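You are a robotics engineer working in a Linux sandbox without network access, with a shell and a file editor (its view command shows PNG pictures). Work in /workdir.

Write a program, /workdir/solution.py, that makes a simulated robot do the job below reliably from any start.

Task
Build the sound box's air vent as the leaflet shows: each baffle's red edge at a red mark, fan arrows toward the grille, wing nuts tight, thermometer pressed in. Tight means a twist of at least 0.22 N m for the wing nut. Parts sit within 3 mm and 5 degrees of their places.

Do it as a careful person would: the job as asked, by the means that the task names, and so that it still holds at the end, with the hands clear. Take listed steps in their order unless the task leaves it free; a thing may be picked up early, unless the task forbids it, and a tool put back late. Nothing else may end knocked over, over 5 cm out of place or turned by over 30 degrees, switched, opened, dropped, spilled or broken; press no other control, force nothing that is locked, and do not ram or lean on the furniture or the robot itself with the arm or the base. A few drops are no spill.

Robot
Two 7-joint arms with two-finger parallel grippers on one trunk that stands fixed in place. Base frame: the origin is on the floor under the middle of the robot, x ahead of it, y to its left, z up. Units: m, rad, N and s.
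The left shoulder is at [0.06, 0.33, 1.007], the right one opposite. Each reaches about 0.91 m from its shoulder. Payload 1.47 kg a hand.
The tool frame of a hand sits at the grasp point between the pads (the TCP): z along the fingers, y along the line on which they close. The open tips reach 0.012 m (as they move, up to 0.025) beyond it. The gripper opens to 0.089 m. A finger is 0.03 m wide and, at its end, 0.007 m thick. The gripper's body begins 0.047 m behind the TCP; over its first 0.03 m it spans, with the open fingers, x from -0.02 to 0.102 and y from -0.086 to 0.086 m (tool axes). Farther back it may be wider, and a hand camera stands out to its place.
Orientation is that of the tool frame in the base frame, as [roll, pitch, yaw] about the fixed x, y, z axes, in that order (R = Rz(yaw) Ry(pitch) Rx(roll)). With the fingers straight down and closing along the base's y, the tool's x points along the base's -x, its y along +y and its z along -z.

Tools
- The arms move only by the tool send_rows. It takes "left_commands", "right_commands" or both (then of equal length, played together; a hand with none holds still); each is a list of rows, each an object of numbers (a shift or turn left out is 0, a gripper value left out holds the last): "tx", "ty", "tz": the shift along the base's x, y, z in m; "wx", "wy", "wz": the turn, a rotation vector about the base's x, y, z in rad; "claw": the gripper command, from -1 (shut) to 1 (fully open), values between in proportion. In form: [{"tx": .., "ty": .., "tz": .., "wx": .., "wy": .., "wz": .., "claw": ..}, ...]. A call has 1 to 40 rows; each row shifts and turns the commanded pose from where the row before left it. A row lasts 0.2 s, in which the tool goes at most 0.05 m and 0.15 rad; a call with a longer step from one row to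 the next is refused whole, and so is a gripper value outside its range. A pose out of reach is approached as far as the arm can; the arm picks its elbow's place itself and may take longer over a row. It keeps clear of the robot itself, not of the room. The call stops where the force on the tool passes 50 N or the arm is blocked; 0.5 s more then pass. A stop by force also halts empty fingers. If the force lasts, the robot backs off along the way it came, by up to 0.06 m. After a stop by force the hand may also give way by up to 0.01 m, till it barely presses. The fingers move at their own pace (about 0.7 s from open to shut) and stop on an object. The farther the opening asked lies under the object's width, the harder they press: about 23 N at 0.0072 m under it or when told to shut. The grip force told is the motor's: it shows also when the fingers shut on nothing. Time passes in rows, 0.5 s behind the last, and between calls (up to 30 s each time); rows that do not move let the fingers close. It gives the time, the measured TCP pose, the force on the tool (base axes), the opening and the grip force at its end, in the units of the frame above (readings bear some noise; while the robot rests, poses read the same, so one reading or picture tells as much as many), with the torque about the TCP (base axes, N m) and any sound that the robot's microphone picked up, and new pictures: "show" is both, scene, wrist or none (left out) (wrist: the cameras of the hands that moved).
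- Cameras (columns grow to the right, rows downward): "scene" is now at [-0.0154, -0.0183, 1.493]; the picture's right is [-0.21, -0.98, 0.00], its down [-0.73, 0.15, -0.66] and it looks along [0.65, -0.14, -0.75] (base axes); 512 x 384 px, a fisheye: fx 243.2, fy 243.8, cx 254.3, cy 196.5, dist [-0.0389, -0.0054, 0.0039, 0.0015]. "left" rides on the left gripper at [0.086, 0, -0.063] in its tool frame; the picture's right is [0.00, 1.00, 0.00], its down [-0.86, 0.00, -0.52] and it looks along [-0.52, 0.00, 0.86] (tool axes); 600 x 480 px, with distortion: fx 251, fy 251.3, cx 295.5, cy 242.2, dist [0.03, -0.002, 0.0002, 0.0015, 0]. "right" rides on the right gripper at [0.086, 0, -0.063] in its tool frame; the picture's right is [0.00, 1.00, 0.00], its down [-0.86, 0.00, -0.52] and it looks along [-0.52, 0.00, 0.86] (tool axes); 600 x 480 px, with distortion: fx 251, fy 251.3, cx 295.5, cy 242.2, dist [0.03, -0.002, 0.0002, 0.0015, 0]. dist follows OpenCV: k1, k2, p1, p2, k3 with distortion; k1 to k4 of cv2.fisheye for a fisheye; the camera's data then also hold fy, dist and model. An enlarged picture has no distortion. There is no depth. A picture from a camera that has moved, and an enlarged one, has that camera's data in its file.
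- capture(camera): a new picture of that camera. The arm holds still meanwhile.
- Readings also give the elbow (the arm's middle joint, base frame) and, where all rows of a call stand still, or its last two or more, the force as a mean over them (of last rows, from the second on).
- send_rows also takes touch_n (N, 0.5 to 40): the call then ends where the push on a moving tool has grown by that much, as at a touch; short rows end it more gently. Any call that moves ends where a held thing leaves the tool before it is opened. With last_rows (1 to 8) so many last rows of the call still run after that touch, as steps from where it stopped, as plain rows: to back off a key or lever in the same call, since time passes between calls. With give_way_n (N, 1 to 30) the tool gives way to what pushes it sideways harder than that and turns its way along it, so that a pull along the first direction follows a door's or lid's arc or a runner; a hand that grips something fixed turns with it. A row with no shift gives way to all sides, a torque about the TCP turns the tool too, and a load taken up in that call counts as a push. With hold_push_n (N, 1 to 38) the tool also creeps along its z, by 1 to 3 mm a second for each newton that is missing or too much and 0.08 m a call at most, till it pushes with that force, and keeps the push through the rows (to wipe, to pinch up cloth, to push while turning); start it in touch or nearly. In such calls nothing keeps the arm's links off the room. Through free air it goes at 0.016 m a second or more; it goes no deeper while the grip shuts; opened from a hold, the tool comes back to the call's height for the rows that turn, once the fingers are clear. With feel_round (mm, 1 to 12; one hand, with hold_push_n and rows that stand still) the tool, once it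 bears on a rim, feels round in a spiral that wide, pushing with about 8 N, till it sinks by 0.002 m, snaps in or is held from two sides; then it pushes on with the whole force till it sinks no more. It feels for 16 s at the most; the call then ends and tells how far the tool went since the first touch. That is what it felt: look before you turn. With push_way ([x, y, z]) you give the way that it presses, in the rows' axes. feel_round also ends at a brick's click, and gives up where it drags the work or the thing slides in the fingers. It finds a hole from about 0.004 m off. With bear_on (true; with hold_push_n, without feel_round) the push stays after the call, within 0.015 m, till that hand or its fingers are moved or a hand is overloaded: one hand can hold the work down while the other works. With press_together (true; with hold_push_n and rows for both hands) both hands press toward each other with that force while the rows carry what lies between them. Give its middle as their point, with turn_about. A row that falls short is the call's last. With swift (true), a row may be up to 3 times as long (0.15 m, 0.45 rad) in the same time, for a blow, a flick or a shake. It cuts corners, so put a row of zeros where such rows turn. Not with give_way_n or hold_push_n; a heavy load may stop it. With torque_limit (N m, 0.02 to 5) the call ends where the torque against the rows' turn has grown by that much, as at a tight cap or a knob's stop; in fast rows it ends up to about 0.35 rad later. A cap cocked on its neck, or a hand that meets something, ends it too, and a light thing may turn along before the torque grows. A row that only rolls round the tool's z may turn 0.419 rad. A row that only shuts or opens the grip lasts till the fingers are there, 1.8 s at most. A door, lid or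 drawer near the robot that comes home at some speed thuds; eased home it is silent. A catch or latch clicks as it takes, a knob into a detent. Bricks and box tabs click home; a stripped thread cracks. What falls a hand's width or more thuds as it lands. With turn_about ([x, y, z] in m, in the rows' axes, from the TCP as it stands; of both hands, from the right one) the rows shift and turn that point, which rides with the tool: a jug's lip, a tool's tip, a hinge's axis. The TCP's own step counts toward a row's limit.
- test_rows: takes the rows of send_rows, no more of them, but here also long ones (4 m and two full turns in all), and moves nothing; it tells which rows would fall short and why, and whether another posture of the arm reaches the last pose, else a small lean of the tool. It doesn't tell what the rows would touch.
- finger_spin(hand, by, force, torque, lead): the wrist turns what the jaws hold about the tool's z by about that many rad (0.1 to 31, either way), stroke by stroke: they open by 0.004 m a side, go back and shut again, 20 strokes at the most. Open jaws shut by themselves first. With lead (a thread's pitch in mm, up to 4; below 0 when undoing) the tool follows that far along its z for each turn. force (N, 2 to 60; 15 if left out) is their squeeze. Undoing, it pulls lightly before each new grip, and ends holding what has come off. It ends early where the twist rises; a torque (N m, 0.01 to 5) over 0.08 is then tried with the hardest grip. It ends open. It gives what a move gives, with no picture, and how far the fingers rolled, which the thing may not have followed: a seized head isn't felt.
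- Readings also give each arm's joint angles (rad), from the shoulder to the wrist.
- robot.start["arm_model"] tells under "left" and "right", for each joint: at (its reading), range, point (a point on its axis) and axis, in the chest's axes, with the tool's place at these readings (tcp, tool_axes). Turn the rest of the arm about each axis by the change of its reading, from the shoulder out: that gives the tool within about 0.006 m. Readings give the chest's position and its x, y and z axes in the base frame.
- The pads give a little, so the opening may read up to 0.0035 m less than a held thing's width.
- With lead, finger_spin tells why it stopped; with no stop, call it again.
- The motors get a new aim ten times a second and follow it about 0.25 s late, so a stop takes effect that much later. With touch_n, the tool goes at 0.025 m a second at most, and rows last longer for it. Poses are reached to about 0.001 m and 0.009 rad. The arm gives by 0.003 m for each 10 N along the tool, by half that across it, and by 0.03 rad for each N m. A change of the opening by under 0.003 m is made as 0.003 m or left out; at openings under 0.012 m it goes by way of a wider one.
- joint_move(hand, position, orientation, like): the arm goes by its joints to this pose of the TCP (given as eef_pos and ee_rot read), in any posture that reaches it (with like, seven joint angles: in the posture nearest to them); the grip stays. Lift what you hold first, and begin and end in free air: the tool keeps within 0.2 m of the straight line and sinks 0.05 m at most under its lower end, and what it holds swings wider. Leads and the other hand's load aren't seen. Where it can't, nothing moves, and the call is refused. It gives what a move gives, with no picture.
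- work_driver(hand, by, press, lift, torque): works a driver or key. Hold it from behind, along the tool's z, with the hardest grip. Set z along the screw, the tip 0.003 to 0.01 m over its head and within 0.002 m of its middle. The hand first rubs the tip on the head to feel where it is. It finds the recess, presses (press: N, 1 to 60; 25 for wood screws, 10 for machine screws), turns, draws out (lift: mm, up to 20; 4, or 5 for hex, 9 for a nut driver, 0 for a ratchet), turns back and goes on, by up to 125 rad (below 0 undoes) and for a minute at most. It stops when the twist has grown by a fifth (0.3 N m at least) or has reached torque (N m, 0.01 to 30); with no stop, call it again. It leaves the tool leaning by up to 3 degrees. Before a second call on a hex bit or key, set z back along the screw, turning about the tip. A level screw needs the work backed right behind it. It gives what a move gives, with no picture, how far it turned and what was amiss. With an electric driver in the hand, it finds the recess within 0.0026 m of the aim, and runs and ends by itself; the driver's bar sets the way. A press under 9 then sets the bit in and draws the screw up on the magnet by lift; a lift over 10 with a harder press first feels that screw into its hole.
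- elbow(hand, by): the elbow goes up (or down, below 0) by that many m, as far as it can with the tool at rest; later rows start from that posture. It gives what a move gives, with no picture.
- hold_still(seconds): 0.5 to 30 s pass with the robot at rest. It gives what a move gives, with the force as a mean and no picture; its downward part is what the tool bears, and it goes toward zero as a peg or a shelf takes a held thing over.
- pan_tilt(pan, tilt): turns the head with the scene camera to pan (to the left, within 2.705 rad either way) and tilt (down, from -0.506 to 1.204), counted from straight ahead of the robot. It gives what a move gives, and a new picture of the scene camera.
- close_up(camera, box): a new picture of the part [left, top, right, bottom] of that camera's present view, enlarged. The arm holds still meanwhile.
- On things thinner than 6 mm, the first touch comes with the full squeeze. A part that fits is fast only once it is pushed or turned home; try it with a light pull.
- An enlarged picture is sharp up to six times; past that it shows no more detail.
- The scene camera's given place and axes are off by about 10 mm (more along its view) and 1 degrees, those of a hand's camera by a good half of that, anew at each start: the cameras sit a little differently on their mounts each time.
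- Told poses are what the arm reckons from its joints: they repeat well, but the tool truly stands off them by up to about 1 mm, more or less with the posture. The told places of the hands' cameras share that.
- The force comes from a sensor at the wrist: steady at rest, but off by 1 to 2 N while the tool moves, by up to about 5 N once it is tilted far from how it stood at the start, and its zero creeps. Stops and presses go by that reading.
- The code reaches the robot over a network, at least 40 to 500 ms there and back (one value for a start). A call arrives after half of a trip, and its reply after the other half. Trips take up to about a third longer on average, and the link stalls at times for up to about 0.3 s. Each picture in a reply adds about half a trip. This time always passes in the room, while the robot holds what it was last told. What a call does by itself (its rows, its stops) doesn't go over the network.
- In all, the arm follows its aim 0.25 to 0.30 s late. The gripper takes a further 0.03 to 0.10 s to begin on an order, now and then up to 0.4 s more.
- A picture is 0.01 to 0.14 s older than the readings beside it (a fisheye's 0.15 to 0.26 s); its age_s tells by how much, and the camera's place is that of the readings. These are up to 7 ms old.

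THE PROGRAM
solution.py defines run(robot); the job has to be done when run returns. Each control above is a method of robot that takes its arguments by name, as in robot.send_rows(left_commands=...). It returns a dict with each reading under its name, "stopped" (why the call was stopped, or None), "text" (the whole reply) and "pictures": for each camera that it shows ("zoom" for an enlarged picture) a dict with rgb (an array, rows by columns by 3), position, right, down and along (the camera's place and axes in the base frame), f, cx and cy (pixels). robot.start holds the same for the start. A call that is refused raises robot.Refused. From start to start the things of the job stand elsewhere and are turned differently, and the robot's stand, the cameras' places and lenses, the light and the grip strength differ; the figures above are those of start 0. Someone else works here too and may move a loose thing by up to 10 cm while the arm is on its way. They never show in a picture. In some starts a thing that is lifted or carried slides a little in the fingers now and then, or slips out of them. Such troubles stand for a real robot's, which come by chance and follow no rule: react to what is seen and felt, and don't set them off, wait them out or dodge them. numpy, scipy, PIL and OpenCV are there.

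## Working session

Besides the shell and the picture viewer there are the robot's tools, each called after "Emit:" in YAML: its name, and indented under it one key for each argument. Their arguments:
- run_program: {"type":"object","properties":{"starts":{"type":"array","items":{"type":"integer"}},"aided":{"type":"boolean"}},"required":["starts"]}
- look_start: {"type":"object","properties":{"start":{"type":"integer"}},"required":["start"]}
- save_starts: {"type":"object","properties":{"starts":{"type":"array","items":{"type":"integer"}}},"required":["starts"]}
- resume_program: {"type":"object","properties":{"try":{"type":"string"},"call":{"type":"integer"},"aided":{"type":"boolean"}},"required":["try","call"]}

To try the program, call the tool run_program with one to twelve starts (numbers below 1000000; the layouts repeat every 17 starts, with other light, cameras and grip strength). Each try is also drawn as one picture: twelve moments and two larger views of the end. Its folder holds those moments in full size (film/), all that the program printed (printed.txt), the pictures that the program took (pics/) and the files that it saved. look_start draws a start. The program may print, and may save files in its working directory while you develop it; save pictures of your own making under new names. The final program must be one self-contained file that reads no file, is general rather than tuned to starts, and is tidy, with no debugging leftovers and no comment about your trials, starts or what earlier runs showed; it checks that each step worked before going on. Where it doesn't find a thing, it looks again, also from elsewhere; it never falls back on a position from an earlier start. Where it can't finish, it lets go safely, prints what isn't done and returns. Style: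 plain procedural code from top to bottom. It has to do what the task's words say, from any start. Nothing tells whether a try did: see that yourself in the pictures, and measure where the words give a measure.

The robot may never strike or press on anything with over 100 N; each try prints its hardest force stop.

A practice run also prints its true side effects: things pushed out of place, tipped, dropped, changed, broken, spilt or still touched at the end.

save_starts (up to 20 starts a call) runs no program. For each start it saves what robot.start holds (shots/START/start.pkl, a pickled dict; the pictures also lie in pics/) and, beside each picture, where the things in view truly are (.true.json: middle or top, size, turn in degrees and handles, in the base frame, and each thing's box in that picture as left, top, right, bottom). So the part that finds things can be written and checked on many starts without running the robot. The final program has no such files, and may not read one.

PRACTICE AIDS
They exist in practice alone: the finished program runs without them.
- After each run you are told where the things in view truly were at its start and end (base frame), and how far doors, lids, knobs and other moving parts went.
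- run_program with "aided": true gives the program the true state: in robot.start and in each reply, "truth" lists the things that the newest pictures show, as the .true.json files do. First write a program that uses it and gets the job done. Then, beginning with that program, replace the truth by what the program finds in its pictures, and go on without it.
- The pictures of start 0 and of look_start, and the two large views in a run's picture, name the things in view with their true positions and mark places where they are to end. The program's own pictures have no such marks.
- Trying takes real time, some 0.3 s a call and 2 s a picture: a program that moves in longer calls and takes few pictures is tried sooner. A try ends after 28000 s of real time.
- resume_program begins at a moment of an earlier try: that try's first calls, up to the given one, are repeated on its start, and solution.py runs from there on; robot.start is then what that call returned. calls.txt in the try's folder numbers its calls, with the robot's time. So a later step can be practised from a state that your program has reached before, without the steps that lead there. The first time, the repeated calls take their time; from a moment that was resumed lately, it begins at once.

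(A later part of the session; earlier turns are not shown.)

```bash
cd /workdir && cat dev/p3_see.py dev/p4_edges.py dev/p5_colours.py
```

```text
# ---------------------------------------------------------------- pictures

def told_pose(picture):
    T = shift(*picture["position"])
    T[:3, :3] = Rotation.from_matrix(np.array([picture["right"], picture["down"], picture["along"]]).T).as_matrix()
    return T


def eye(view):
    return view["carrier"] @ MOUNT[view["camera"]]


def project(view, points):
    local = carry(inverse(eye(view)), points)
    return view["f"] * local[..., :2] / np.maximum(local[..., 2:], 1e-3) + [view["cx"], view["cy"]]


def arms_now():
    return {hand: (tool(hand), opening(hand), joints(hand)) for hand in HANDS}


def close_view(camera, points):
    """An enlarged picture of the space that the points take up."""
    lens = LENS[camera]
    size, centre = np.array(lens["rgb"].shape[1::-1]), np.array([lens["cx"], lens["cy"]])
    if camera in HANDS:
        spots = project(dict(lens, camera=camera, carrier=tool(camera)), points)
    else:
        rays = unit(carry(inverse(told_pose(lens) @ MOUNT[camera]), points))
        spots = centre + lens["f"] * unit(rays[:, :2]) * np.arccos(rays[:, 2:])
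    spots = np.clip(spots, 0, size)
    half = np.minimum(np.maximum(np.ptp(spots, axis=0) / 2, 40), size / 2)
    middle = np.clip((spots.min(0) + spots.max(0)) / 2, half, size - half)
    picture = call("close_up", camera=camera, box=[int(v) for v in np.r_[middle - half, middle + half]])["pictures"]["zoom"]
    return dict(picture, camera=camera, carrier=tool(camera) if camera in HANDS else told_pose(picture), arms=arms_now())


def head_view():
    """The whole work place in one sharp picture, put together from enlarged ones."""
    lens = LENS["scene"] = call("pan_tilt", pan=-0.12, tilt=0.85)["pictures"]["scene"]
    f, cx, cy = 900.0, 850.0, 400.0
    rgb = np.zeros((1020, 1700, 3), np.uint8)
    for row, column in itertools.product((0, 1), (0, -1, 1)):
        angles = np.array([0.48 * column - 0.25, 0.42 * row - 0.40, 0.48 * column + 0.25, 0.42 * row + 0.08])
        box = lens["f"] * angles + [lens["cx"], lens["cy"]] * 2
        piece = call("close_up", camera="scene", box=[int(v) for v in box])["pictures"]["zoom"]
        k = f / piece["f"]
        onto = np.array([[k, 0, cx - k * piece["cx"]], [0, k, cy - k * piece["cy"]]])
        covered = cv2.warpAffine(np.ones(piece["rgb"].shape[:2], np.float32), onto, rgb.shape[1::-1]) > 0.999
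        laid = cv2.warpAffine(piece["rgb"], onto, rgb.shape[1::-1])
        filled = rgb.any(2)
        both = covered & filled
        exposure = np.median((rgb[both] + 0.5) / (laid[both] + 0.5), 0) if both.any() else 1.0
        rgb[covered & ~filled] = np.clip(laid[covered & ~filled] * exposure, 1, 255)
    return {"rgb": rgb, "f": f, "cx": cx, "cy": cy, "camera": "scene", "carrier": told_pose(piece), "arms": arms_now()}


def around(name, margin, T=None):
    """The corners of a thing's bounding box, grown by a margin."""
    hull = shape(name)["hull"]
    corners = np.array(list(itertools.product(*zip(hull.min(0) - margin, hull.max(0) + margin))))
    return carry(PLACE[name] if T is None else T, corners)


def square(point, half):
    return point + half * np.array([[1, 0, 0], [-1, 0, 0], [0, 1, 0], [0, -1, 0]])


def middle_of(name):
    return carry(PLACE[name], shape(name)["middle"][None])[0]


def aim_camera(hand, target, distance, side=0.0, lean=0.0, toward=0.0):
    """Takes the hand to where its camera looks down on a point, with the camera near one side of the hand."""
    outward = heading(target - shoulder(hand))
    options = list(itertools.product((0, -40, 40, -80, 80), (0, 12, 24, 36, 48), (0, -25, 25, -60, 60), (1, 1.2, 1.5)))
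    options.sort(key=lambda o: abs(o[0] - toward) / 4 + abs(o[1] - lean) + abs(o[2]) + 60 * o[3])
    for bearing, slant, roll, scale in options:
        T = (shift(*target) @ turn("z", outward + bearing) @ turn("y", -slant)
             @ pointing_down(side + roll - bearing - 90) @ shift(z=-distance * scale) @ turn("x", -12.0)
             @ inverse(MOUNT[hand]))
        found = posture_for(hand, [T], joints(hand)) if stretch_needed(hand, T) < STRETCH - 0.01 else None
        if found and strain(found[0]) < 1.2 and clearance(*arm_balls(hand, found[0]))[0] > 0.04:
            try:
                return travel(hand, found[0])
            except Trouble:
                continue
    raise Trouble("the %s hand finds no place to look from" % hand)


# ---------------------------------------------------------------- fitting a shape to the edges in pictures

def behind(boxes, T, points, origin, margin):
    """Which points are hidden from an origin by boxes that stand at T."""
    points, origin = ((points - T[:3, 3]) @ T[:3, :3]).T[:, None], (origin - T[:3, 3]) @ T[:3, :3]
    low, high = ((ends.T[..., None] - points) / (origin[:, None, None] - points + 1e-9)
                 for ends in (boxes[:, 0] - margin, boxes[:, 1] + margin))
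    enter, leave = np.minimum(low, high).max(0), np.maximum(low, high).min(0)
    return ((enter < leave) & (leave > 0) & (enter < 1)).any(0)


def finger_boxes(width):
    half, tip = width / 2 / MM, fingertip(width) / MM
    boxes = np.array([[[-15, half, tip - 38], [15, half + 7, tip]], [[-9, half, tip - 38], [9, half + 13, tip - 9]],
                      [[-17, half + 1, -60], [17, half + 28, tip - 34]], [[-30, 0, -110], [30, half + 45, -42]]])
    return np.sort(np.r_[boxes, boxes * [1, -1, 1]], axis=1) * MM


def behind_arms(view, points, margin):
    origin, hidden = eye(view)[:3, 3], np.zeros(len(points), bool)
    for hand, (pose, width, q) in view["arms"].items():
        hidden |= behind(finger_boxes(width), pose, points, origin, margin)
        if hand != view["camera"]:
            _, centres, radii = forward(hand, q)
            palm, sizes = hand_balls(width)
            centres = np.r_[centres[0], carry(pose, palm[sizes > 0.018])] - origin
            along = np.clip(unit(points - origin) @ centres.T, 0, np.linalg.norm(points - origin, axis=1)[:, None])
            squared = np.sum(centres ** 2, 1) + along ** 2 - 2 * along * (unit(points - origin) @ centres.T)
            hidden |= np.any(squared < (np.r_[radii, sizes[sizes > 0.018]] + margin) ** 2, 1)
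    return hidden


def in_sight(name, T, view, points):
    """Which of a thing's points lie in the picture with nothing known in front of them."""
    origin, points = eye(view)[:3, 3], carry(T, points)
    spots = project(view, points)
    seen = np.all((spots > 4) & (spots < np.array(view["rgb"].shape[1::-1]) - 5), 1)
    for other, place in dict(PLACE, **{name: T}).items():
        seen[seen] = ~behind(shape(other)["screens"], place, points[seen], origin, -0.3 * MM)
    seen[seen] = ~behind_arms(view, points[seen], 0.6 * MM)
    return seen


def outline(name, T, view):
    """The points of a thing's edges that a picture should show, and the edges' normals in the picture."""
    origin = carry(inverse(T), eye(view)[None, :3, 3])[0]
    edges = shape(name)["edges"]
    a, b = (np.sum((origin - edges[:, :3]) * edges[:, k:k + 3], 1) for k in (6, 9))
    sharp = np.linalg.norm(edges[:, 6:9], axis=1) > 0.9
    lines = [edges[(a * b < 0) | (sharp & (a > 0)), :6]]
    for (low, high, radius), side in itertools.product(shape(name)["rods"], (1, -1)):
        if np.hypot(*origin[:2]) > 1.2 * radius:
            angle = np.arctan2(origin[1], origin[0]) + side * np.arccos(radius / np.hypot(*origin[:2]))
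            lines.append([[radius * np.cos(angle), radius * np.sin(angle), z, 0, 0, 1] for z in spread(low, high, min(2.5 * MM, (high - low) / 6))])
    lines = np.concatenate(lines)
    lines = lines[in_sight(name, T, view, lines[:, :3])]
    run = unit(project(view, carry(T, lines[:, :3] + 0.1 * MM * lines[:, 3:])) - project(view, carry(T, lines[:, :3])))
    return lines[:, :3], run[:, ::-1] * [1, -1]


def across(view, T, points, normals):
    """Where edge points fall in the picture, counted along the edges' normals."""
    return np.sum(project(view, carry(T, points)) * normals, -1)


def tolerance(view, T, points):
    """By how many pixels a true edge may miss its place in the shape."""
    return np.hypot(0.5, 0.25 * MM * view["f"] / carry(inverse(eye(view)) @ T, points)[:, 2])


def edge_strength(view, T, points, normals, reach):
    """How clearly the picture shows an edge of the right direction, pixel by pixel to both sides of each point."""
    if "slopes" not in view:
        smooth = cv2.GaussianBlur(np.log(view["rgb"].astype(np.float32) + 20.0), (0, 0), 1.0)
        smooth -= 0.5 * smooth.mean(2, keepdims=True)
        view["slopes"] = [cv2.Sobel(smooth, -1, k, 1 - k, scale=0.125) for k in (1, 0)]
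    run = normals[:, None, ::-1] * [1, -1]
    line = project(view, carry(T, points))[:, None] + np.arange(-reach, reach + 1)[:, None] * normals[:, None]
    dx, dy = (np.mean([cv2.remap(slope, (line + k * run).astype(np.float32), None, cv2.INTER_LINEAR)
                       for k in (-2, 0, 2)], 0) for slope in view["slopes"])
    nx, ny = normals.T[:, :, None, None]
    return np.maximum(np.linalg.norm(dx * nx + dy * ny, axis=2) - 1.5 * np.linalg.norm(dx * ny - dy * nx, axis=2), 0)


def peaks_of(strength):
    """The worth (0 to 1) of each peak of edge strength, and its offset from the middle to a part of a pixel."""
    before, here, after = strength[:, :-2], strength[:, 1:-1], strength[:, 2:]
    worth = ((here > before) & (here >= after)) * here ** 2 / (here ** 2 + 0.008 ** 2 + 0.01 * here)
    part = 0.5 * (after - before) / np.maximum(2 * here - before - after, 1e-9)
    return worth, np.arange(here.shape[1]) - here.shape[1] // 2 + np.clip(part, -0.5, 0.5)


def matches(name, T, view, slack):
    """Edge points, their normals, where the nearest clear edges lie, their worth and their tolerance."""
    points, normals = outline(name, T, view)
    if not len(points):
        return points, normals, np.zeros(0), np.zeros(0), np.zeros(0)
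    sigma = tolerance(view, T, points)
    worth, offset = peaks_of(edge_strength(view, T, points, normals, int(2.5 * slack * sigma.max()) + 2))
    best = np.arange(len(points)), np.argmax(worth * np.exp(-0.5 * (offset / (slack * sigma[:, None])) ** 2), 1)
    return points, normals, across(view, T, points, normals) + offset[best], worth[best], sigma


def play(mm, degrees, frame=np.eye(4)):
    """The likely steps by which a pose may be off: shifts along and turns about a frame's axes."""
    sizes = np.r_[np.broadcast_to(mm, 3) * MM, np.radians(np.broadcast_to(degrees, 3))]
    return (sizes[:, None] * np.kron(np.eye(2), frame[:3, :3].T))[sizes > 0]


def snap(name, T, views, steps):
    """The mix of steps with which most of a thing's edges fall on edges of the pictures."""
    lines = []
    for view in views:
        points, normals = outline(name, T, view)
        if len(points):
            rate = (across(view, nudge(T, 0.01 * steps), points, normals) - across(view, T, points, normals)) / 0.01
            scale = np.linalg.norm(rate, axis=0).mean()
            worth, _ = peaks_of(edge_strength(view, T, points, normals, int(min(4 * scale + 6, 200))))
            lines.append((rate, scale, tolerance(view, T, points).mean(), worth))
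    chance = np.random.default_rng(0)
    best = np.zeros((1, len(steps)))
    for scatter in (1.3, 0.5, 0.25, 0.12, 0.06, 0.03):
        mixes = np.r_[best, best[np.arange(1500) % len(best)] + scatter * chance.normal(size=(1500, len(steps)))]
        score = -0.5 * np.sum(mixes ** 2, 1)
        for rate, scale, sigma, worth in lines:
            width = max(sigma, 0.15 * scatter * scale)
            wide = np.max([np.roll(worth, k, 1) * np.exp(-0.5 * (k / width) ** 2)
                           for k in range(-int(2 * width + 1), int(2 * width + 2))], 0)
            wide[:, [0, -1]] = 0
            index = np.clip(mixes @ rate + worth.shape[1] / 2, 0, worth.shape[1] - 1).astype(int)
            score += wide[np.arange(len(wide)), index].sum(1)
        best = mixes[np.argsort(-score)[:int(4 + 30 * scatter)]]
    return best[0]


def fit(name, T, views, steps):
    """The pose near T at which a thing's edges fit the pictures, and the share of them that do."""
    mix, share = snap(name, T, views, steps), 0.0
    for slack in (3.0, 2.0, 1.5, 1.2):
        pose = nudge(T, mix @ steps)
        normal, pull, hits = np.eye(len(steps)), -mix, []
        for view in views:
            points, normals, found, worth, sigma = matches(name, pose, view, slack)
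            here = across(view, pose, points, normals)
            rate = (across(view, nudge(T, mix @ steps + 0.01 * steps), points, normals) - here) / (0.01 * sigma)
            miss = (found - here) / sigma
            weight = 0.3 * worth / (1 + (miss / slack) ** 2) ** 2
            normal, pull = normal + (rate * weight) @ rate.T, pull + rate @ (weight * miss)
            hits += list((worth > 0.25) & (np.abs(miss) < 2.0))
        mix = mix + np.linalg.solve(normal, pull)
        share = np.sum(hits) / max(len(hits), 20 * len(views))
    return nudge(T, mix @ steps), share


def anchor(view, name):
    """Corrects a picture's viewpoint a little, so that it shows a thing where that is known to be."""
    seen, share = fit(name, PLACE[name], [view], play((2.5, 2.5, 1.5), (0.15, 0.15, 0.4)))
    view["carrier"] = PLACE[name] @ inverse(seen) @ view["carrier"]
    return share > 0.6


def mount_misses(x, hand, mount, duct, views, found):
    MOUNT[hand], PLACE["duct"] = nudge(mount, x[:6] @ play(5, 0.5)), nudge(duct, x[6:] @ play((20, 20, 0), (0, 0, 2)))
    misses = [(across(view, PLACE["duct"], points, normals) - at) * np.sqrt(worth) / sigma
              for view, (points, normals, at, worth, sigma) in zip(views, found)]
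    return np.concatenate(misses + [x])


def fit_mount(hand, views, poses):
    """Finds how a hand's camera sits on it from the duct's poses in its pictures. Tells whether all agree."""
    mount, duct = MOUNT[hand], PLACE["duct"]
    x = np.zeros(9)
    for slack in (1.5, 3.0, 2.0):
        found = [matches("duct", T, view, slack) for T, view in zip(poses, views)]
        x = least_squares(mount_misses, x, args=(hand, mount, duct, views, found), loss="soft_l1").x
        mount_misses(x, hand, mount, duct, views, found)
        poses = [PLACE["duct"]] * len(views)
    agree = min(fit("duct", PLACE["duct"], [view], play(0.2, 0.03))[1] for view in views) > 0.8
    if not agree:
        MOUNT[hand], PLACE["duct"] = mount, duct
    return agree


# ---------------------------------------------------------------- finding a shape by its colours

COLOURS = {    # ranges of warmth, tint and light, as logarithms and counted from the table top's
    "table": ((-0.10, 0.10), (-0.06, 0.06), (-0.9, 0.4)),
    "wood": ((0.52, 1.20), (-0.22, -0.05), (-0.5, 1.2)),
    "brown": ((0.48, 0.78), (-0.06, 0.08), (-1.6, -0.05)),
    "red": ((1.00, 2.20), (0.55, 1.40), (-1.6, 0.2)),
    "orange": ((1.15, 2.60), (-0.45, 0.35), (-1.4, 0.4)),
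    "green": ((-0.15, 0.45), (-1.30, -0.35), (-1.5, 0.5)),
    "blue": ((-0.80, -0.25), (-0.20, 0.05), (-1.4, 0.3)),
    "white": ((0.24, 0.46), (-0.09, 0.04), (0.0, 1.3)),
    "black": ((0.16, 0.44), (-0.10, 0.14), (-3.5, -0.25)),
    "steel": ((0.11, 0.44), (-0.06, 0.06), (-0.9, 1.4))}
TABLE_COLOUR = {}    # camera -> warmth, tint and light of the table top in its last picture
TABLE_RIM = []       # the corners of the table top


def colour_maps(view):
    """How well each pixel has each colour, in percent."""
    if "colours" not in view:
        red, green, blue = cv2.split(np.log(cv2.GaussianBlur(view["rgb"].astype(np.float32), (0, 0), 1.0) + 4.0))
        looks = np.dstack([red - blue, red + blue - 2 * green, green])
        if view["camera"] in TABLE_COLOUR:
            table = np.all(np.abs(looks - TABLE_COLOUR[view["camera"]]) < [0.09, 0.06, 1.2], 2)
        else:
            table = (looks[..., 0] < min(-0.08, np.percentile(looks[..., 0], 2) + 0.12)) & (green > 3.7)
        if table.mean() > 0.01 or view["camera"] not in TABLE_COLOUR:
            TABLE_COLOUR[view["camera"]] = np.median(looks[table], 0)
        looks -= TABLE_COLOUR[view["camera"]]
        maps = np.full((len(COLOURS),) + green.shape, 100, np.uint8)
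        for layer, ranges in zip(maps, COLOURS.values()):
            for values, (low, high), soft in zip(cv2.split(looks), ranges, (0.08, 0.06, 0.3)):
                layer[:] = layer * np.clip(0.7 + np.minimum(values - low, high - values) / soft, 0, 1)
        black = maps[list(COLOURS).index("black")]
        black[(looks[..., 2] < -1.1) & (looks[..., 0] < 0.44) & (np.abs(looks[..., 1]) < 0.25)] = 100
        maps[:, [0, -1]] = maps[:, :, [0, -1]] = 40
        view["colours"] = maps
    return view["colours"]


def colour_map(view, colour):
    return colour_maps(view)[list(COLOURS).index(colour)]


def pixel_of(view, points):
    spots = np.clip(project(view, points) + 0.5, 0, np.array(view["rgb"].shape[1::-1]) - 1).astype(int)
    return spots[..., 1], spots[..., 0]


def on_level(view, spots, z):
    """The points at height z that pixels show."""
    rays = np.c_[(spots - [view["cx"], view["cy"]]) / view["f"], np.ones(len(spots))] @ eye(view)[:3, :3].T
    return eye(view)[:3, 3] + rays * ((z - eye(view)[2, 3]) / np.minimum(rays[:, 2], -1e-3))[:, None]


def find_table(view):
    top = cv2.morphologyEx((colour_map(view, "table") > 60).astype(np.uint8), cv2.MORPH_OPEN, np.ones((15, 15)))
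    _, labels, stats, _ = cv2.connectedComponentsWithStats(top)
    large = 1 + np.flatnonzero(stats[1:, 4] > 0.1 * stats[1:, 4].max())
    rim = cv2.convexHull(cv2.findNonZero(np.isin(labels, large).astype(np.uint8)))
    TABLE_RIM[:] = on_level(view, cv2.approxPolyDP(rim, 4, True)[:, 0], TABLE)


def inside_table(points):
    """How far points lie inside the table's rim."""
    rim = np.array(TABLE_RIM)
    inward = unit(np.cross(np.roll(rim, -1, 0) - rim, UP))
    inward *= np.sign(np.sum((rim.mean(0) - rim) * inward, 1))[:, None]
    return (points @ inward.T - np.sum(rim * inward, 1)).min(-1)


def hull_mask(view, points, margin):
    mask = np.zeros(view["rgb"].shape[:2], np.uint8)
    corners = cv2.convexHull(project(view, points).astype(np.int32))
    cv2.fillConvexPoly(mask, corners, 1)
    return np.flatnonzero(cv2.polylines(mask, [corners], True, 1, 2 * margin))


def unclaimed_colours(name, view):
    """The colour maps, made undecided beside the table and where other known things account for them."""
    if "on table" not in view:
        rows, columns = view["rgb"].shape[:2]
        spots = np.stack(np.meshgrid(spread(0, columns, 6), spread(0, rows, 6)), 2)
        points = on_level(view, spots.reshape(-1, 2), TABLE)
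        free = ((inside_table(points) > 5 * MM) & ~behind_arms(view, points, 5 * MM)).reshape(spots.shape[:2])
        maps = np.maximum(colour_maps(view), (100 - colour_map(view, "table")) // 4)
        view["on table"] = np.where(cv2.resize(free.astype(np.uint8), (columns, rows)), maps, np.uint8(40))
    maps = view["on table"].copy()
    for other, T in PLACE.items():
        hull = carry(T, shape(other)["hull"])
        hull = hull[carry(inverse(eye(view)), hull)[:, 2] > 0.02]
        if other != name and len(hull):
            mask = hull_mask(view, hull, 12 if other == "leaflet" else 4)
            for colour, layer in enumerate(maps.reshape(len(maps), -1)):
                own = other in ("leaflet", "filter", "grille", "fan") or colour in shape(other)["patches"][:, 7]
                layer[mask] = np.clip(layer[mask], 35, 45 if own else 100)
    return maps


def colour_score(patches, poses, view, maps):
    """For each pose: how much of the picture has the colours that the patches ask for, and what share.
    Steel counts only where it faces up, as elsewhere it mirrors what lies around it."""
    seen = (inverse(eye(view)) @ poses).astype(np.float32)
    patches = patches.astype(np.float32)
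    x, y, z = (seen[:, k, :3] @ patches[:, :3].T + seen[:, k, 3:] for k in range(3))
    scale = np.float32(view["f"]) / np.maximum(z, 0.01)
    column = np.clip(x * scale + np.float32(view["cx"] + 0.5), 0, maps.shape[2] - 1).astype(np.int32)
    row = np.clip(y * scale + np.float32(view["cy"] + 0.5), 0, maps.shape[1] - 1).astype(np.int32)
    percent = maps.take((patches[:, 7].astype(np.int32) * maps.shape[1] + row) * maps.shape[2] + column)
    origin = inverse(seen)[:, :3, 3]
    facing = origin @ patches[:, 3:6].T - np.sum(patches[:, :3] * patches[:, 3:6], 1)
    area = np.maximum(facing, 0) / np.linalg.norm(origin, axis=1, keepdims=True) * patches[:, 6]
    area *= (patches[:, 7] != list(COLOURS).index("steel")) | (poses[:, 2, :3] @ patches[:, 3:6].T > 0.25)
    of_colour = (patches[:, 7:] == np.unique(patches[:, 7])).astype(np.float32)
    weight = np.sqrt(area @ of_colour + 1e-12)
    score = np.sum((area * (percent / np.float32(100) - 0.5)) @ of_colour / weight, 1)
    return score, 0.5 + score / (weight.sum(1) + 1e-9)


def colour_share(name, T, view):
    """The share of what should be seen of a thing that has the right colour; less where little is in sight."""
    patches, origin = shape(name)["patches"], carry(inverse(T), eye(view)[None, :3, 3])
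    patches = patches[np.sum((origin - patches[:, :3]) * patches[:, 3:6], 1) > 0]
    seen = in_sight(name, T, view, patches[:, :3])
    if not seen.any():
        return 0.0
    return colour_score(patches[seen], T[None], view, colour_maps(view))[1][0] * min(1.0, 5 * seen.mean())


def match(name, T, views, steps, starts=0):
    """The pose near T that suits the pictures best in edges and colours, and its merit from 0 to 1."""
    best, least = (T, 0.0), 0.6 * (list(COLOURS).index("steel") in shape(name)["patches"][:, 7])
    mixes = np.r_[np.zeros((1, len(steps))), np.random.default_rng(0).normal(size=(starts, len(steps)))]
    for pose, sizes in zip(nudge(T, mixes @ steps), itertools.cycle([(0.7, 0.5, 0.3, 0.15), (0.3, 0.2)])):
        for size in sizes:
            pose, share = fit(name, pose, views, size * steps)
        merit = share * max([least] + [colour_share(name, pose, view) for view in views])
        if merit > best[1] + 0.02:
            best = pose, merit
        if merit > 0.85:
            break
    return best


def joint_score(patches, poses, views, maps):
    return sum(colour_score(patches, poses, view, layers)[0] for view, layers in zip(views, maps))


def colour_fit(patches, T, views, maps, steps):
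    chance = np.random.default_rng(0)
    for scatter in np.geomspace(1.0, 0.15, 2 * len(steps) - 1):
        poses = np.r_[T[None], nudge(T, scatter * chance.normal(size=(120, len(steps))) @ steps)]
        T = poses[np.argmax(joint_score(patches, poses, views, maps))]
    return T


def guesses(patches, view, maps, stances):
    """Poses, in the given stances at any heading, that put some patch on a pixel of its colour."""
    chance, poses = np.random.default_rng(0), [np.zeros((0, 4, 4))]
    for colour in np.unique(patches[:, 7]):
        spots = np.argwhere(cv2.erode(maps[int(colour)], np.ones((2, 2))) > 60)[:, ::-1]
        spots = spots[inside_table(on_level(view, spots, stances[0, 2, 3] + patches[:, 2].mean())) > -0.03]
        if len(spots):
            T = turn("z", chance.uniform(0, 360, 20000)) @ chance.choice(stances, 20000)
            points = carry(T, chance.choice(patches[patches[:, 7] == colour, :3], 20000)[:, None])[:, 0]
            T[:, :3, 3] += on_level(view, chance.choice(spots, 20000), points[:, 2]) - points
            poses.append(T[inside_table(T[:, :3, 3]) > 0])
    return np.concatenate(poses)


def best_by_place(poses, scores, size, each):
    """Poses in the order of their scores, but only so many out of each square of the table."""
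    poses = poses[np.argsort(-scores)]
    cell = np.floor(poses[:, :2, 3] / size) @ [1000, 1]
    keep = [np.flatnonzero(cell == k)[:each] for k in np.unique(cell)]
    return poses[np.sort(np.concatenate(keep))] if keep else poses


def search(name, views, stances, tilt=0.0, tries=9):
    """The poses at which pictures may show a thing, each with its merit, the best first."""
    patches, radius = shape(name)["patches"], shape(name)["radius"]
    maps = [unclaimed_colours(name, view) for view in views]
    poses = np.concatenate([guesses(patches, view, layers, stances) for view, layers in zip(views, maps)])
    few = np.concatenate([np.random.default_rng(0).permutation(patches[patches[:, 7] == colour])[:24]
                          for colour in np.unique(patches[:, 7])])
    for some, keep in ((few, 4000), (patches, 1500)):
        scores = np.concatenate([joint_score(some, batch, views, maps) for batch in np.array_split(poses, 16)])
        poses = best_by_place(poses, scores, 2 * radius, keep // 4)[:keep]
    size, found = np.clip(0.1 * radius / MM, 3, 12), []
    while len(poses) and len(found) < tries:
        T = colour_fit(patches, poses[0], views, maps, play((size, size, tilt / 2), (tilt, tilt, 6 + tilt / 2)))
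        found.append(match(name, T, views, play((size, size, 1.5 + tilt / 2), (0.4 + tilt / 2, 0.4 + tilt / 2, 9)) * 0.7))
        if sum(apart(found[-1][0], other, 0.0) < radius for other, _ in found) > 0.4 * tries:
            poses = poses[np.linalg.norm((poses - poses[0])[:, :3, 3], axis=1) > radius]
        else:
            poses = poses[np.linalg.norm(carry(poses - poses[0], radius * np.eye(3)), axis=2).max(1) > 0.3 * radius]
    return sorted(found, key=lambda item: -item[1]) or [(np.eye(4), 0.0)]


def stances_of(name):
    """The ways in which a thing rests on the table or in its holder, apart from place and heading."""
    if kind(name) in PLATES:
        poses = [shift(z=(PLATES[kind(name)][1] + 3) * MM)]
    elif kind(name) == "wing nut":
        poses = combine(shift(z=[0.06, 0.0, 0.022, 0.114]), shift(z=[0.0, 8.5 * MM]) @ turn("x", [0.0, 112.0]))
    elif name == "thermometer":
        poses = shift(z=np.array([21.6, 21, 6, 76, 127]) * MM) @ turn("x", [72.7, 91, 180, 0, 0])
    elif name == "leaflet":
        poses = [shift(z=0.1365) @ turn("x", 60.0)]
    else:
        poses = [np.eye(4)]
    return shift(z=TABLE) @ np.array(poses)


def fallen_stances(name):
    """Ways in which a thing may lie after a fall: flat or anyhow, on the table or on something else."""
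    chance = np.random.default_rng(0)
    poses = np.tile(turn("y", 90.0 * (kind(name) in PLATES)), (6000, 1, 1))
    poses[1000:, :3, :3] = Rotation.from_quat(chance.normal(size=(5000, 4))).as_matrix()
    lowest = carry(poses, shape(name)["hull"])[..., 2].min(1)
    return shift(z=TABLE - lowest + np.maximum(chance.uniform(-0.06, 0.115, 6000), 0)) @ poses
```

```bash
cd /workdir && cat dev/p6_find.py dev/p7_grasp.py
```

```text
# ---------------------------------------------------------------- knowing where the things are

BAFFLES = ["baffle %d" % k for k in (1, 2, 3, 4)]
NUTS = ["wing nut 1", "wing nut 2"]
THINGS = ["duct", "leaflet", "lid", "nut holder", "rack 1", "rack 2", *BAFFLES, "filter", "grille", "fan", "thermometer"]
PARTS = ["lid", *BAFFLES, "filter", "grille", "fan", "thermometer", *NUTS]


def note(name, T):
    """Keeps a thing's pose; the parts that are built in go with the duct."""
    PLACE[name] = T
    if name in BUILT:
        BUILT[name] = inverse(PLACE["duct"]) @ T
    if name == "duct":
        PLACE.update({part: T @ local for part, local in BUILT.items() if part in PLACE})


def sample(layer, view, T, half, pitch):
    """A picture's values on a square grid in the x-y plane of a pose, and the grid's x and y."""
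    x, y = np.meshgrid(*[spread(-half, half, pitch) * MM] * 2)
    return layer[pixel_of(view, carry(T, np.stack([x, y, 0 * x], 2)))].astype(float), x, y


def fan_vote(T, view):
    """Above 0 if the fan's arrows point along the pose's x: by their barbs, and by the label that they point to."""
    labels, arrows = (combine(turns, shift(z=z * MM)) for turns, z in ((turn("y", [90.0, -90.0]), 12.6), (symmetries("fan"), 46.1)))
    vote = 0.0
    for spot in np.r_[labels, arrows]:
        facing = unit(carry(inverse(T @ spot), eye(view)[None, :3, 3]))[0, 2]
        if facing > 0.3 and in_sight("fan", T, view, carry(spot, square(np.zeros(3), 0.01))).all():
            orange, x, y = sample(colour_map(view, "orange") > 50, view, T @ spot, 12, 0.5)
            if abs(spot[0, 2]) > 0.5:
                vote += facing * spot[0, 2] * np.sign(orange.mean() - 0.2)
            elif 0.03 < orange.mean() < 0.3:
                barbs = orange * (y - np.average(y, weights=orange)) ** 2
                vote += facing * np.clip((np.average(x, weights=barbs) - np.average(x, weights=orange)) / MM, -1, 1)
    return vote


def bars_vote(T, view):
    """Above 0 if the grille's bars run along the pose's y."""
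    if abs(unit(carry(inverse(T), eye(view)[None, :3, 3]))[0, 0]) < 0.4:
        return 0.0
    light = sample(view["rgb"][..., 1], view, T @ turn("y", 90.0), 30, 1.0)[0]
    return np.log((np.abs(np.diff(light.mean(0))).mean() + 0.5) / (np.abs(np.diff(light.mean(1))).mean() + 0.5))


def right_way_round(name, T, views):
    """Tells apart those poses of the fan and of the grille that have the same outline."""
    if name == "fan" and sum(fan_vote(T, view) for view in views) < 0:
        return T @ turn("z", 180.0)
    if name == "grille" and len(views) > 1 and sum(bars_vote(T, view) for view in views) < -0.3:
        return T @ turn("x", 90.0)
    return T


def follow(name, view, mm=5.0):
    """Looks for a thing near its known pose. Gives the merit with which it is there, or 0."""
    T, merit = match(name, PLACE[name], [view], play((mm, mm, 0.5), (0.4, 0.4, min(0.4 / shape(name)["radius"], 7))), 7)
    if merit < (0.62 if name in ("duct", "lid") else 0.4):
        return 0.0
    note(name, right_way_round(name, T, [view]))
    return merit


def take_stock(names, view):
    """Finds things in the head's picture. The second round profits from knowing the others."""
    for least in (0.1, 0.4):
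        for name in names:
            known = follow(name, view) if name in PLACE else 0.0
            if known < 0.65:
                last = PLACE.pop(name, None)
                T, merit = search(name, [view], stances_of(name))[0]
                if max(known, merit) > least:
                    note(name, last if known > merit - 0.05 else right_way_round(name, T, [view]))
                elif last is not None:
                    DOUBT.setdefault(name, last[:3, 3])


def views_of(spot, half):
    """Pictures of a spot from three sides, by the nearer hand."""
    hand, views = "left" if spot[1] > 0 else "right", []
    park(OTHER[hand])
    for lean, toward in ((36, -80), (0, 0), (36, 80)):
        aim_camera(hand, spot, 0.26, 0.0, lean, toward)
        if opening(hand) < 0.085:
            jaws(hand, 0.089)
        views.append(close_view(hand, square(spot, half)))
    return views


def best_find(name, views):
    """The pose at which pictures show a part best, and its merit. The leaflet's drawings do not count."""
    best, most = np.eye(4), 0.0
    for stances, tilt, tries, lead in ((stances_of(name), 0.0, 9, 1.0), (fallen_stances(name), 12.0, 15, 1.15)):
        needed = lead * most
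        for T, merit in search(name, views, stances, tilt, tries) if most < 0.7 else ():
            hull = carry(T, shape(name)["hull"])
            drawn = "leaflet" in PLACE and gap_to("leaflet", PLACE["leaflet"], hull[None], 0.01)[0] < 0
            if merit > max(most, needed) and hull[:, 2].min() > TABLE - 6 * MM and not drawn:
                best, most = T, merit
    if 0.2 < most < 0.7:
        T, merit = match(name, best, views, play(3, 12), 30)
        if merit > 1.15 * most:
            return T, merit
    return best, most


def look_for(name):
    """Finds a part with the hands' cameras: first where it is likely to be, then all over the table."""
    likely = [middle_of(name)] if name in PLACE else []
    likely += [DOUBT[name] if name in DOUBT else middle_of("nut holder" if "nut holder" in PLACE else "duct")]
    grid = np.array(list(itertools.product((0.42, 0.6, 0.78), np.arange(-0.62, 0.5, 0.18), [0])))
    spots, tried, most = likely + sorted(grid, key=lambda spot: np.linalg.norm(spot - likely[-1])), [], 0.0
    PLACE.pop(name, None)
    while spots and len(tried) < 20 and most < 0.62 - 0.01 * len(tried):
        spot = np.r_[spots.pop(0)[:2], TABLE + 0.05]
        if all(np.linalg.norm(spot - other) > 0.05 for other in tried):
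            tried.append(spot)
            views = views_of(spot, 0.1 + shape(name)["radius"])
            T, merit = best_find(name, views)
            if merit > most:
                best, most = right_way_round(name, T, views), merit
            if merit > 0.2:
                spots.insert(0, T[:3, 3])
    if most < 0.42:
        raise Trouble("the %s is nowhere to be seen" % kind(name))
    DOUBT.pop(name, None)
    note(name, best)


def survey():
    """Finds, with the head, the things that stand loose; the wing nuts are too small for that."""
    for hand in HANDS:
        park(hand)
    known = list(BUILT) + [name for name, _ in HELD.values()]
    take_stock([name for name in THINGS if name not in known], head_view())
    if "duct" not in PLACE:
        raise Trouble("the duct is not in sight")


def find_duct(view):
    """The duct's pose as the head's camera shows it before it is calibrated."""
    found = search("duct", [view], shift(z=TABLE + np.array([0.0, -0.015, 0.015])), tries=6)
    found = [match("duct", T, [view], play((7, 7, 30), 2.0, eye(view)), 4) for T, _ in found]
    T, merit = max(found, key=lambda item: item[1])
    if merit < 0.55:
        raise Trouble("the duct is not in sight")
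    return T


def calibrate(attempt):
    """Measures on the duct how the three cameras sit on their mounts."""
    for hand in HANDS:
        park(hand)
    PLACE.clear()
    view = head_view()
    find_table(view)
    seen = find_duct(view)
    spot = on_level(view, project(view, carry(seen, 0.105 * UP[None])), TABLE + 0.105)[0]
    note("duct", shift(*spot[:2], TABLE) @ turn("z", heading(seen[:, 0])))
    take_stock(["leaflet"], dict(view, carrier=PLACE["duct"] @ inverse(seen) @ view["carrier"]))
    for hand in HANDS[::-1]:
        target, views = middle_of("duct") + [0, 0.09 * SIDE[hand], 0.045], []
        for side, lean in ((130, 12), (40, 24), (-50, 0), (-140, 36)):
            aim_camera(hand, target, 0.27 + 0.01 * attempt, side * SIDE[hand] + 15 * attempt, lean)
            views.append(close_view(hand, square(target, 0.13)))
        park(hand)
        poses = [match("duct", PLACE["duct"], [one], play((20, 20, 10), (0.8, 0.8, 1.5)), 40)[0] for one in views]
        if not fit_mount(hand, views, poses):
            raise Trouble("the %s camera's pictures of the duct do not agree" % hand)
    MOUNT["scene"] = inverse(view["carrier"]) @ PLACE["duct"] @ inverse(seen) @ eye(view)
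    find_table(view)
    NOW["calibrated"] = True


# ---------------------------------------------------------------- choosing a grasp

APPROACH = 0.06
RETREAT = 0.04
LIFT = 0.03
MEETING = np.array([0.42, 0.0, 0.95])    # where one hand passes a thing to the other
RESTING_TILT = {"wing nut": 0.0, "thermometer": 72.7}
SHALLOW = 2.0    # the drawback of a grasp with the very tips of the fingers
LEDGES = {       # what can be pinched on a plate's face: sides, height, distance from the middle, leeway, width, hand's slant
    "baffle": ([90.0], 4, 17, 25, 45, 90.0), "filter": ([0.0], 5, 42.5, 18, 9, 83.0),
    "grille": ([0.0, 90.0, -90.0], 1, 42, 18, 10, 83.0), "fan": ([0.0], 7, 43, 0, 6, 87.0)}


def symmetries(name):
    """The turns after which a thing is as before."""
    flips = turn("y", [0.0, 180.0])
    return {"baffle": flips, "grille": flips, "filter": turn("x", np.arange(0, 360, 90)),
            "fan": turn("x", np.arange(0, 360, 90))}.get(kind(name), flips[:1])


def grasps_of(name):
    """The ways to hold a thing: tool poses in its frame, the width held, the jaws' room around it, and a drawback."""
    sides = pointing_down(np.array([90.0, -90.0]))
    if kind(name) in PLATES:
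        thick, half = PLATES[kind(name)]
        places = ((-15, 0.0),) if kind(name) == "baffle" else ((0, 0.0), (-18, 0.4), (18, 0.4))
        by_edge = [(combine(shift(0, y * MM, (half - depth) * MM), turn("x", np.arange(-60, 61, 5)), sides, shift(z=-6 * MM)),
                    thick * MM, 16 * MM, aside + shallow) for y, aside in places for depth, shallow in ((13, 0.0), (2, 0.4))]
        rims, height, distance, leeway, width, slant = LEDGES[kind(name)]
        ledges = shift(height * MM, np.unique([-leeway, 0, leeway]) * MM, distance * MM)
        by_face = combine(turn("x", rims), turn("z", [0.0, 180.0]), ledges, turn("y", slant), sides, shift(z=-fingertip(width * MM)))
        return by_edge + [(by_face, width * MM, 14 * MM, SHALLOW)]
    if name == "duct":
        return [(combine(shift(8 * MM, y * MM, 95 * MM), turn("z", 90.0), turn("x", np.arange(-20, 21, 10)), sides,
                         shift(z=-6 * MM)), 15 * MM, 20 * MM, 0.0) for y in (49.5, -49.5)]
    if name == "lid":
        tilts = np.arange(-30, 31, 5)
        low = shift(z=(11.5 + 15 * np.abs(np.sin(np.radians(tilts)))) * MM) @ turn("x", tilts)
        return [(combine(turn("z", 90.0), low, sides, shift(z=-25 * MM)), 18 * MM, 22 * MM, 0.0)]
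    if kind(name) == "wing nut":
        tilts = np.arange(0, 31, 10)
        corner = shift(0, (9.5 + 6 * np.tan(np.radians(tilts))) * MM, 4 * MM) @ turn("x", tilts)
        by_wing = combine(turn("z", [90.0, -90.0]), corner, shift(y=15 * MM), sides, shift(z=-fingertip(3 * MM)))
        by_tips = combine(shift(z=15 * MM), turn("z", [0.0, 180.0]), turn("x", -111.0), shift(y=-7 * MM),
                          sides, shift(z=-2.5 * MM - fingertip(52 * MM)))
        astride = combine(shift(z=13 * MM), turn("x", np.arange(-35, 36, 10)), sides, shift(z=3 * MM - fingertip(38 * MM)))
        return [(by_wing, 3 * MM, 17 * MM, 0.0), (shift(z=3 * MM) @ by_wing, 3 * MM, 17 * MM, 0.3),
                (astride, 38 * MM, 12 * MM, 1.5), (by_tips, 38 * MM, 12 * MM, SHALLOW)]
    rolls = turn("z", np.arange(0, 360, 10))
    across = combine(rolls, turn("x", np.arange(0, 141, 10)), sides, shift(z=-16 * MM))
    faces = combine(rolls, turn("x", -90.0), turn("z", 90.0), sides, shift(z=-36 * MM))
    stem = combine(shift(z=-34 * MM), rolls, turn("x", np.arange(60, 131, 10)), sides, shift(z=-20 * MM))
    return [(across, 42 * MM, 12 * MM, 0.0), (faces, 12 * MM, 14 * MM, 0.5), (stem, 3.5 * MM, 14 * MM, 1.0)]


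def waypoints(at, back, lift):
    return [at, at @ shift(z=-back), shift(z=lift) @ at]


def grasp_cost(hand, name, T, grasps, width, back, lift):
    """How awkward each grasp is with the thing at T; endless where the hand does not reach or has no room."""
    at = T @ grasps
    stretch = np.max([stretch_needed(hand, poses) for poses in waypoints(at, back, lift)], 0)
    cost = (2.0 * (1 + at[:, 2, 2]) + 3.0 * (at[:, 2, 2] > -0.3) + 0.5 * np.maximum(-at[:, 2, 0], 0)
            + 12.0 * np.maximum(stretch - 0.58, 0) + np.where((stretch < STRETCH - 0.008) & (at[:, 2, 2] < 0.05), 0, np.inf))
    fine = np.isfinite(cost)
    if fine.any():
        points, radii = hand_balls(width)
        body = radii > 0.01
        radii = radii + 4 * MM * body
        gap = np.min([clearance(carry(poses, points), radii, [name]) for poses in waypoints(at[fine], back, lift)], 0)
        gap = np.minimum(gap, gap_to(name, T, carry(at[fine], points[body]), radii[body] - 4 * MM))
        cost[fine] += np.where(gap > 1.5 * MM, 60.0 * np.maximum(6 * MM - gap, 0), np.inf)
    return cost


def failures_at(poses):
    return sum(np.abs(carry(poses - T, 0.05 * np.eye(3))).max((1, 2)) < 0.012 for T in FAILED)


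def pick_cost(name, at):
    """What speaks against picking a thing up with tool poses: no view of it on the way in, or an earlier failure."""
    sight = np.linspace([0.086, 0, -0.063 - APPROACH], [0.02, 0, -0.01], 14)
    return 0.7 * failures_at(at) + np.where(clearance(carry(at, sight), 5 * MM, [name]) > 0, 0, np.inf)


def grasp_options(name, place, base, seats, lift, ways=None):
    """The ways to take a thing from a place to one of the seats on a base, the likeliest first."""
    options = []
    for hand, T, (grasps, width, room, drawback) in itertools.product(HANDS, place @ symmetries(name), ways or grasps_of(name)):
        first = (drawback + (apart(T, place) > MM) + pick_cost(name, T @ grasps)
                 + grasp_cost(hand, name, T, grasps, width + room, APPROACH, LIFT))
        fine = np.isfinite(first) & ((grasps[:, 2, 2] < -0.999) | (name not in NUTS or not base))
        grasps, first = grasps[fine], first[fine]
        for seat in seats if len(grasps) else ():
            cost = first + grasp_cost(hand, name, pose_of(base) @ seat, grasps, width + 10 * MM, RETREAT, lift)
            options += [{"cost": c, "name": name, "from": T, "hand": hand, "grasp": grasp, "width": width, "room": room,
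                         "shallow": drawback == SHALLOW, "base": base, "seat": seat, "lift": lift}
                        for c, grasp in zip(cost, grasps) if np.isfinite(c)]
    return sorted(options, key=lambda plan: plan["cost"])


def best_option(options):
    """The option for which the arm has the easiest postures at both ends, or None."""
    best = None
    for plan in options[:80]:
        if best and plan["cost"] + 0.3 > best["cost"]:
            break
        ends = [posture_for(plan["hand"], waypoints(T @ plan["grasp"], back, lift)) for T, back, lift in
                ((plan["from"], APPROACH, LIFT), (pose_of(plan["base"]) @ plan["seat"], RETREAT, plan["lift"]))]
        if all(ends) and (not best or plan["cost"] + ends[0][1] + ends[1][1] < best["cost"]):
            best = dict(plan, cost=plan["cost"] + ends[0][1] + ends[1][1])
    return best


def open_spots(name):
    """Spots on the table with room for a thing, the handiest first."""
    spots = np.array(list(itertools.product(np.arange(0.3, 0.7, 0.02), np.arange(-0.72, 0.61, 0.04), [TABLE])))
    room = np.minimum(clearance(spots[:, None] + 0.01 * UP, 0.06, [name, "table"]), inside_table(spots) - 0.06)
    worth = room - 0.15 * np.linalg.norm(spots - [0.42, 0, TABLE], axis=1)
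    return best_by_place(shift(*spots[room > -0.02].T), worth[room > -0.02], 0.12, 1)


def resting_places(name):
    """Spot by spot, the poses in which a thing can be gripped anew: in its rack, in the air, on the table or on the lid."""
    for rack in ("rack 1", "rack 2"):
        if kind(name) in PLATES and rack in PLACE:
            if np.all(np.abs((inverse(PLACE[rack]) @ PLACE[name])[:3, 3] - [0, 0, 0.051]) < [0.1, 0.01, 0.003]):
                yield [PLACE[name] @ turn("z", 180.0)]
    if kind(name) in PLATES:
        yield combine(shift(*MEETING), turn("z", [90.0, -90.0]), turn("y", [45.0, -45.0]), turn("x", np.arange(0, 360, 90)))
        yield combine(shift(*MEETING), turn("z", [0.0, 180.0]), turn("x", np.arange(0, 360, 45)))
    if kind(name) in ("baffle", "grille"):
        return
    stance = shift(z=-shape(name)["hull"][:, 2].min())
    if name == "thermometer":
        stance = shift(z=21.7 * MM) @ turn("x", 81.0) @ turn("z", np.arange(0, 360, 30))
    for spot in open_spots(name)[:25 if kind(name) in PLATES else 4]:
        yield combine(spot, turn("z", np.arange(0, 360, 30)), stance)
    rocking = shift(z=3 * MM) @ turn("x", [25.0, -25.0]) if PLACE[name][2, 2] < 0.5 else np.eye(4)
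    for x, y in itertools.product((-0.14, 0.14), (0.025, -0.025)) if name in NUTS else ():
        yield combine(PLACE["duct"], shift(x, y, 0.114), turn("z", np.arange(0, 360, 30)), rocking)


def pose_of(base):
    return PLACE[base] if base else np.eye(4)


def settled(name, T):
    """The pose that a thing takes once it is let go: a nut rocks upright, the thermometer's tip sinks to the table."""
    if kind(name) not in RESTING_TILT:
        return T
    angle = np.radians(RESTING_TILT[kind(name)]) - np.arccos(min(T[2, 2], 1.0))
    return nudge(T, np.r_[0, 0, 0, angle * unit(np.cross(UP, T[:3, 2]))])


def can_meet(plan, onward):
    """Whether two hands, each coming from its own side, have room to hold a thing together."""
    balls = []
    for one, T in ((plan, plan["seat"] @ plan["grasp"]), (onward, onward["from"] @ onward["grasp"])):
        if T[1, 2] * SIDE[one["hand"]] > -0.2 or plan["hand"] == onward["hand"]:
            return False
        points, radii = hand_balls(one["width"] + one["room"])
        balls += [carry(T, points), radii]
    return (np.linalg.norm(balls[0][:, None] - balls[2], axis=2) - balls[1][:, None] - balls[3]).min() > 8 * MM


def routes_by(name, rests, seats, lift):
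    """A few plans that take a thing to one of the resting poses, from which it can be taken to a seat."""
    options, plans = grasp_options(name, PLACE[name], None, rests, LIFT), []
    in_air = np.allclose(rests[0][:3, 3], MEETING)
    if in_air:
        options = [option for option in options if (option["seat"] @ option["grasp"])[1, 2] * SIDE[option["hand"]] < -0.5]
    while options and len(plans) < 4:
        rest_pose = options[0]["seat"]
        plan = best_option([option for option in options if np.array_equal(option["seat"], rest_pose)])
        options = [option for option in options if not np.array_equal(option["seat"], rest_pose)]
        further = grasp_options(name, settled(name, rest_pose), "duct", seats, lift) if plan else []
        onward = best_option([option for option in further if not in_air or can_meet(plan, option)])
        if onward:
            plans.append(dict(plan, cost=plan["cost"] + onward["cost"], taker=onward if in_air else None))
    return plans


def choose_route(names, seats, lift):
    """A plan for one of the things: straight to a seat in the duct or, where that is awkward, to a resting place."""
    plans = list(filter(None, [best_option(grasp_options(name, PLACE[name], "duct", seats, lift)) for name in names]))
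    for name in names if all(plan["cost"] > 4 for plan in plans) else ():
        for rests in resting_places(name):
            found = routes_by(name, rests, seats, lift)
            plans += found
            if found and (len(plans) > 3 or kind(name) in PLATES):
                break
    return min(plans, key=lambda plan: plan["cost"], default=None)


def lift_out(name):
    """A plan that takes a nut, by whatever the fingers get hold of, from a tight or far spot to an open one."""
    hub, headings = (PLACE[name] @ shift(z=7 * MM))[:3, 3], turn("z", np.arange(0, 360, 10))
    corners = [shift(y=-inset * MM) @ turn("x", lean) @ shift(y=15 * MM)
               for inset, lean in itertools.product((3, 8, 13, 18, 24), range(0, 46, 7)) if inset * np.tan(np.radians(lean)) < 6.1]
    tips = combine(shift(*(hub - 3 * MM * UP)), headings, corners, pointing_down(np.array([90.0, -90.0])))
    grasps = inverse(PLACE[name]) @ tips
    needed = 2 * np.abs(carry(inverse(grasps), shape(name)["edges"][:, :3])[..., 1]).max(1)
    ways = [(grasps[needed < width] @ shift(z=-fingertip(width)), width, 4 * MM, SHALLOW) for width in (0.03, 0.037, 0.046)]
    seats = combine(open_spots(name)[:1], headings[::6], shift(*(7 * MM * UP - hub)), PLACE[name])
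    plan = best_option(grasp_options(name, PLACE[name], None, seats, LIFT, ways))
    return plan and dict(plan, anyhow=True)
```

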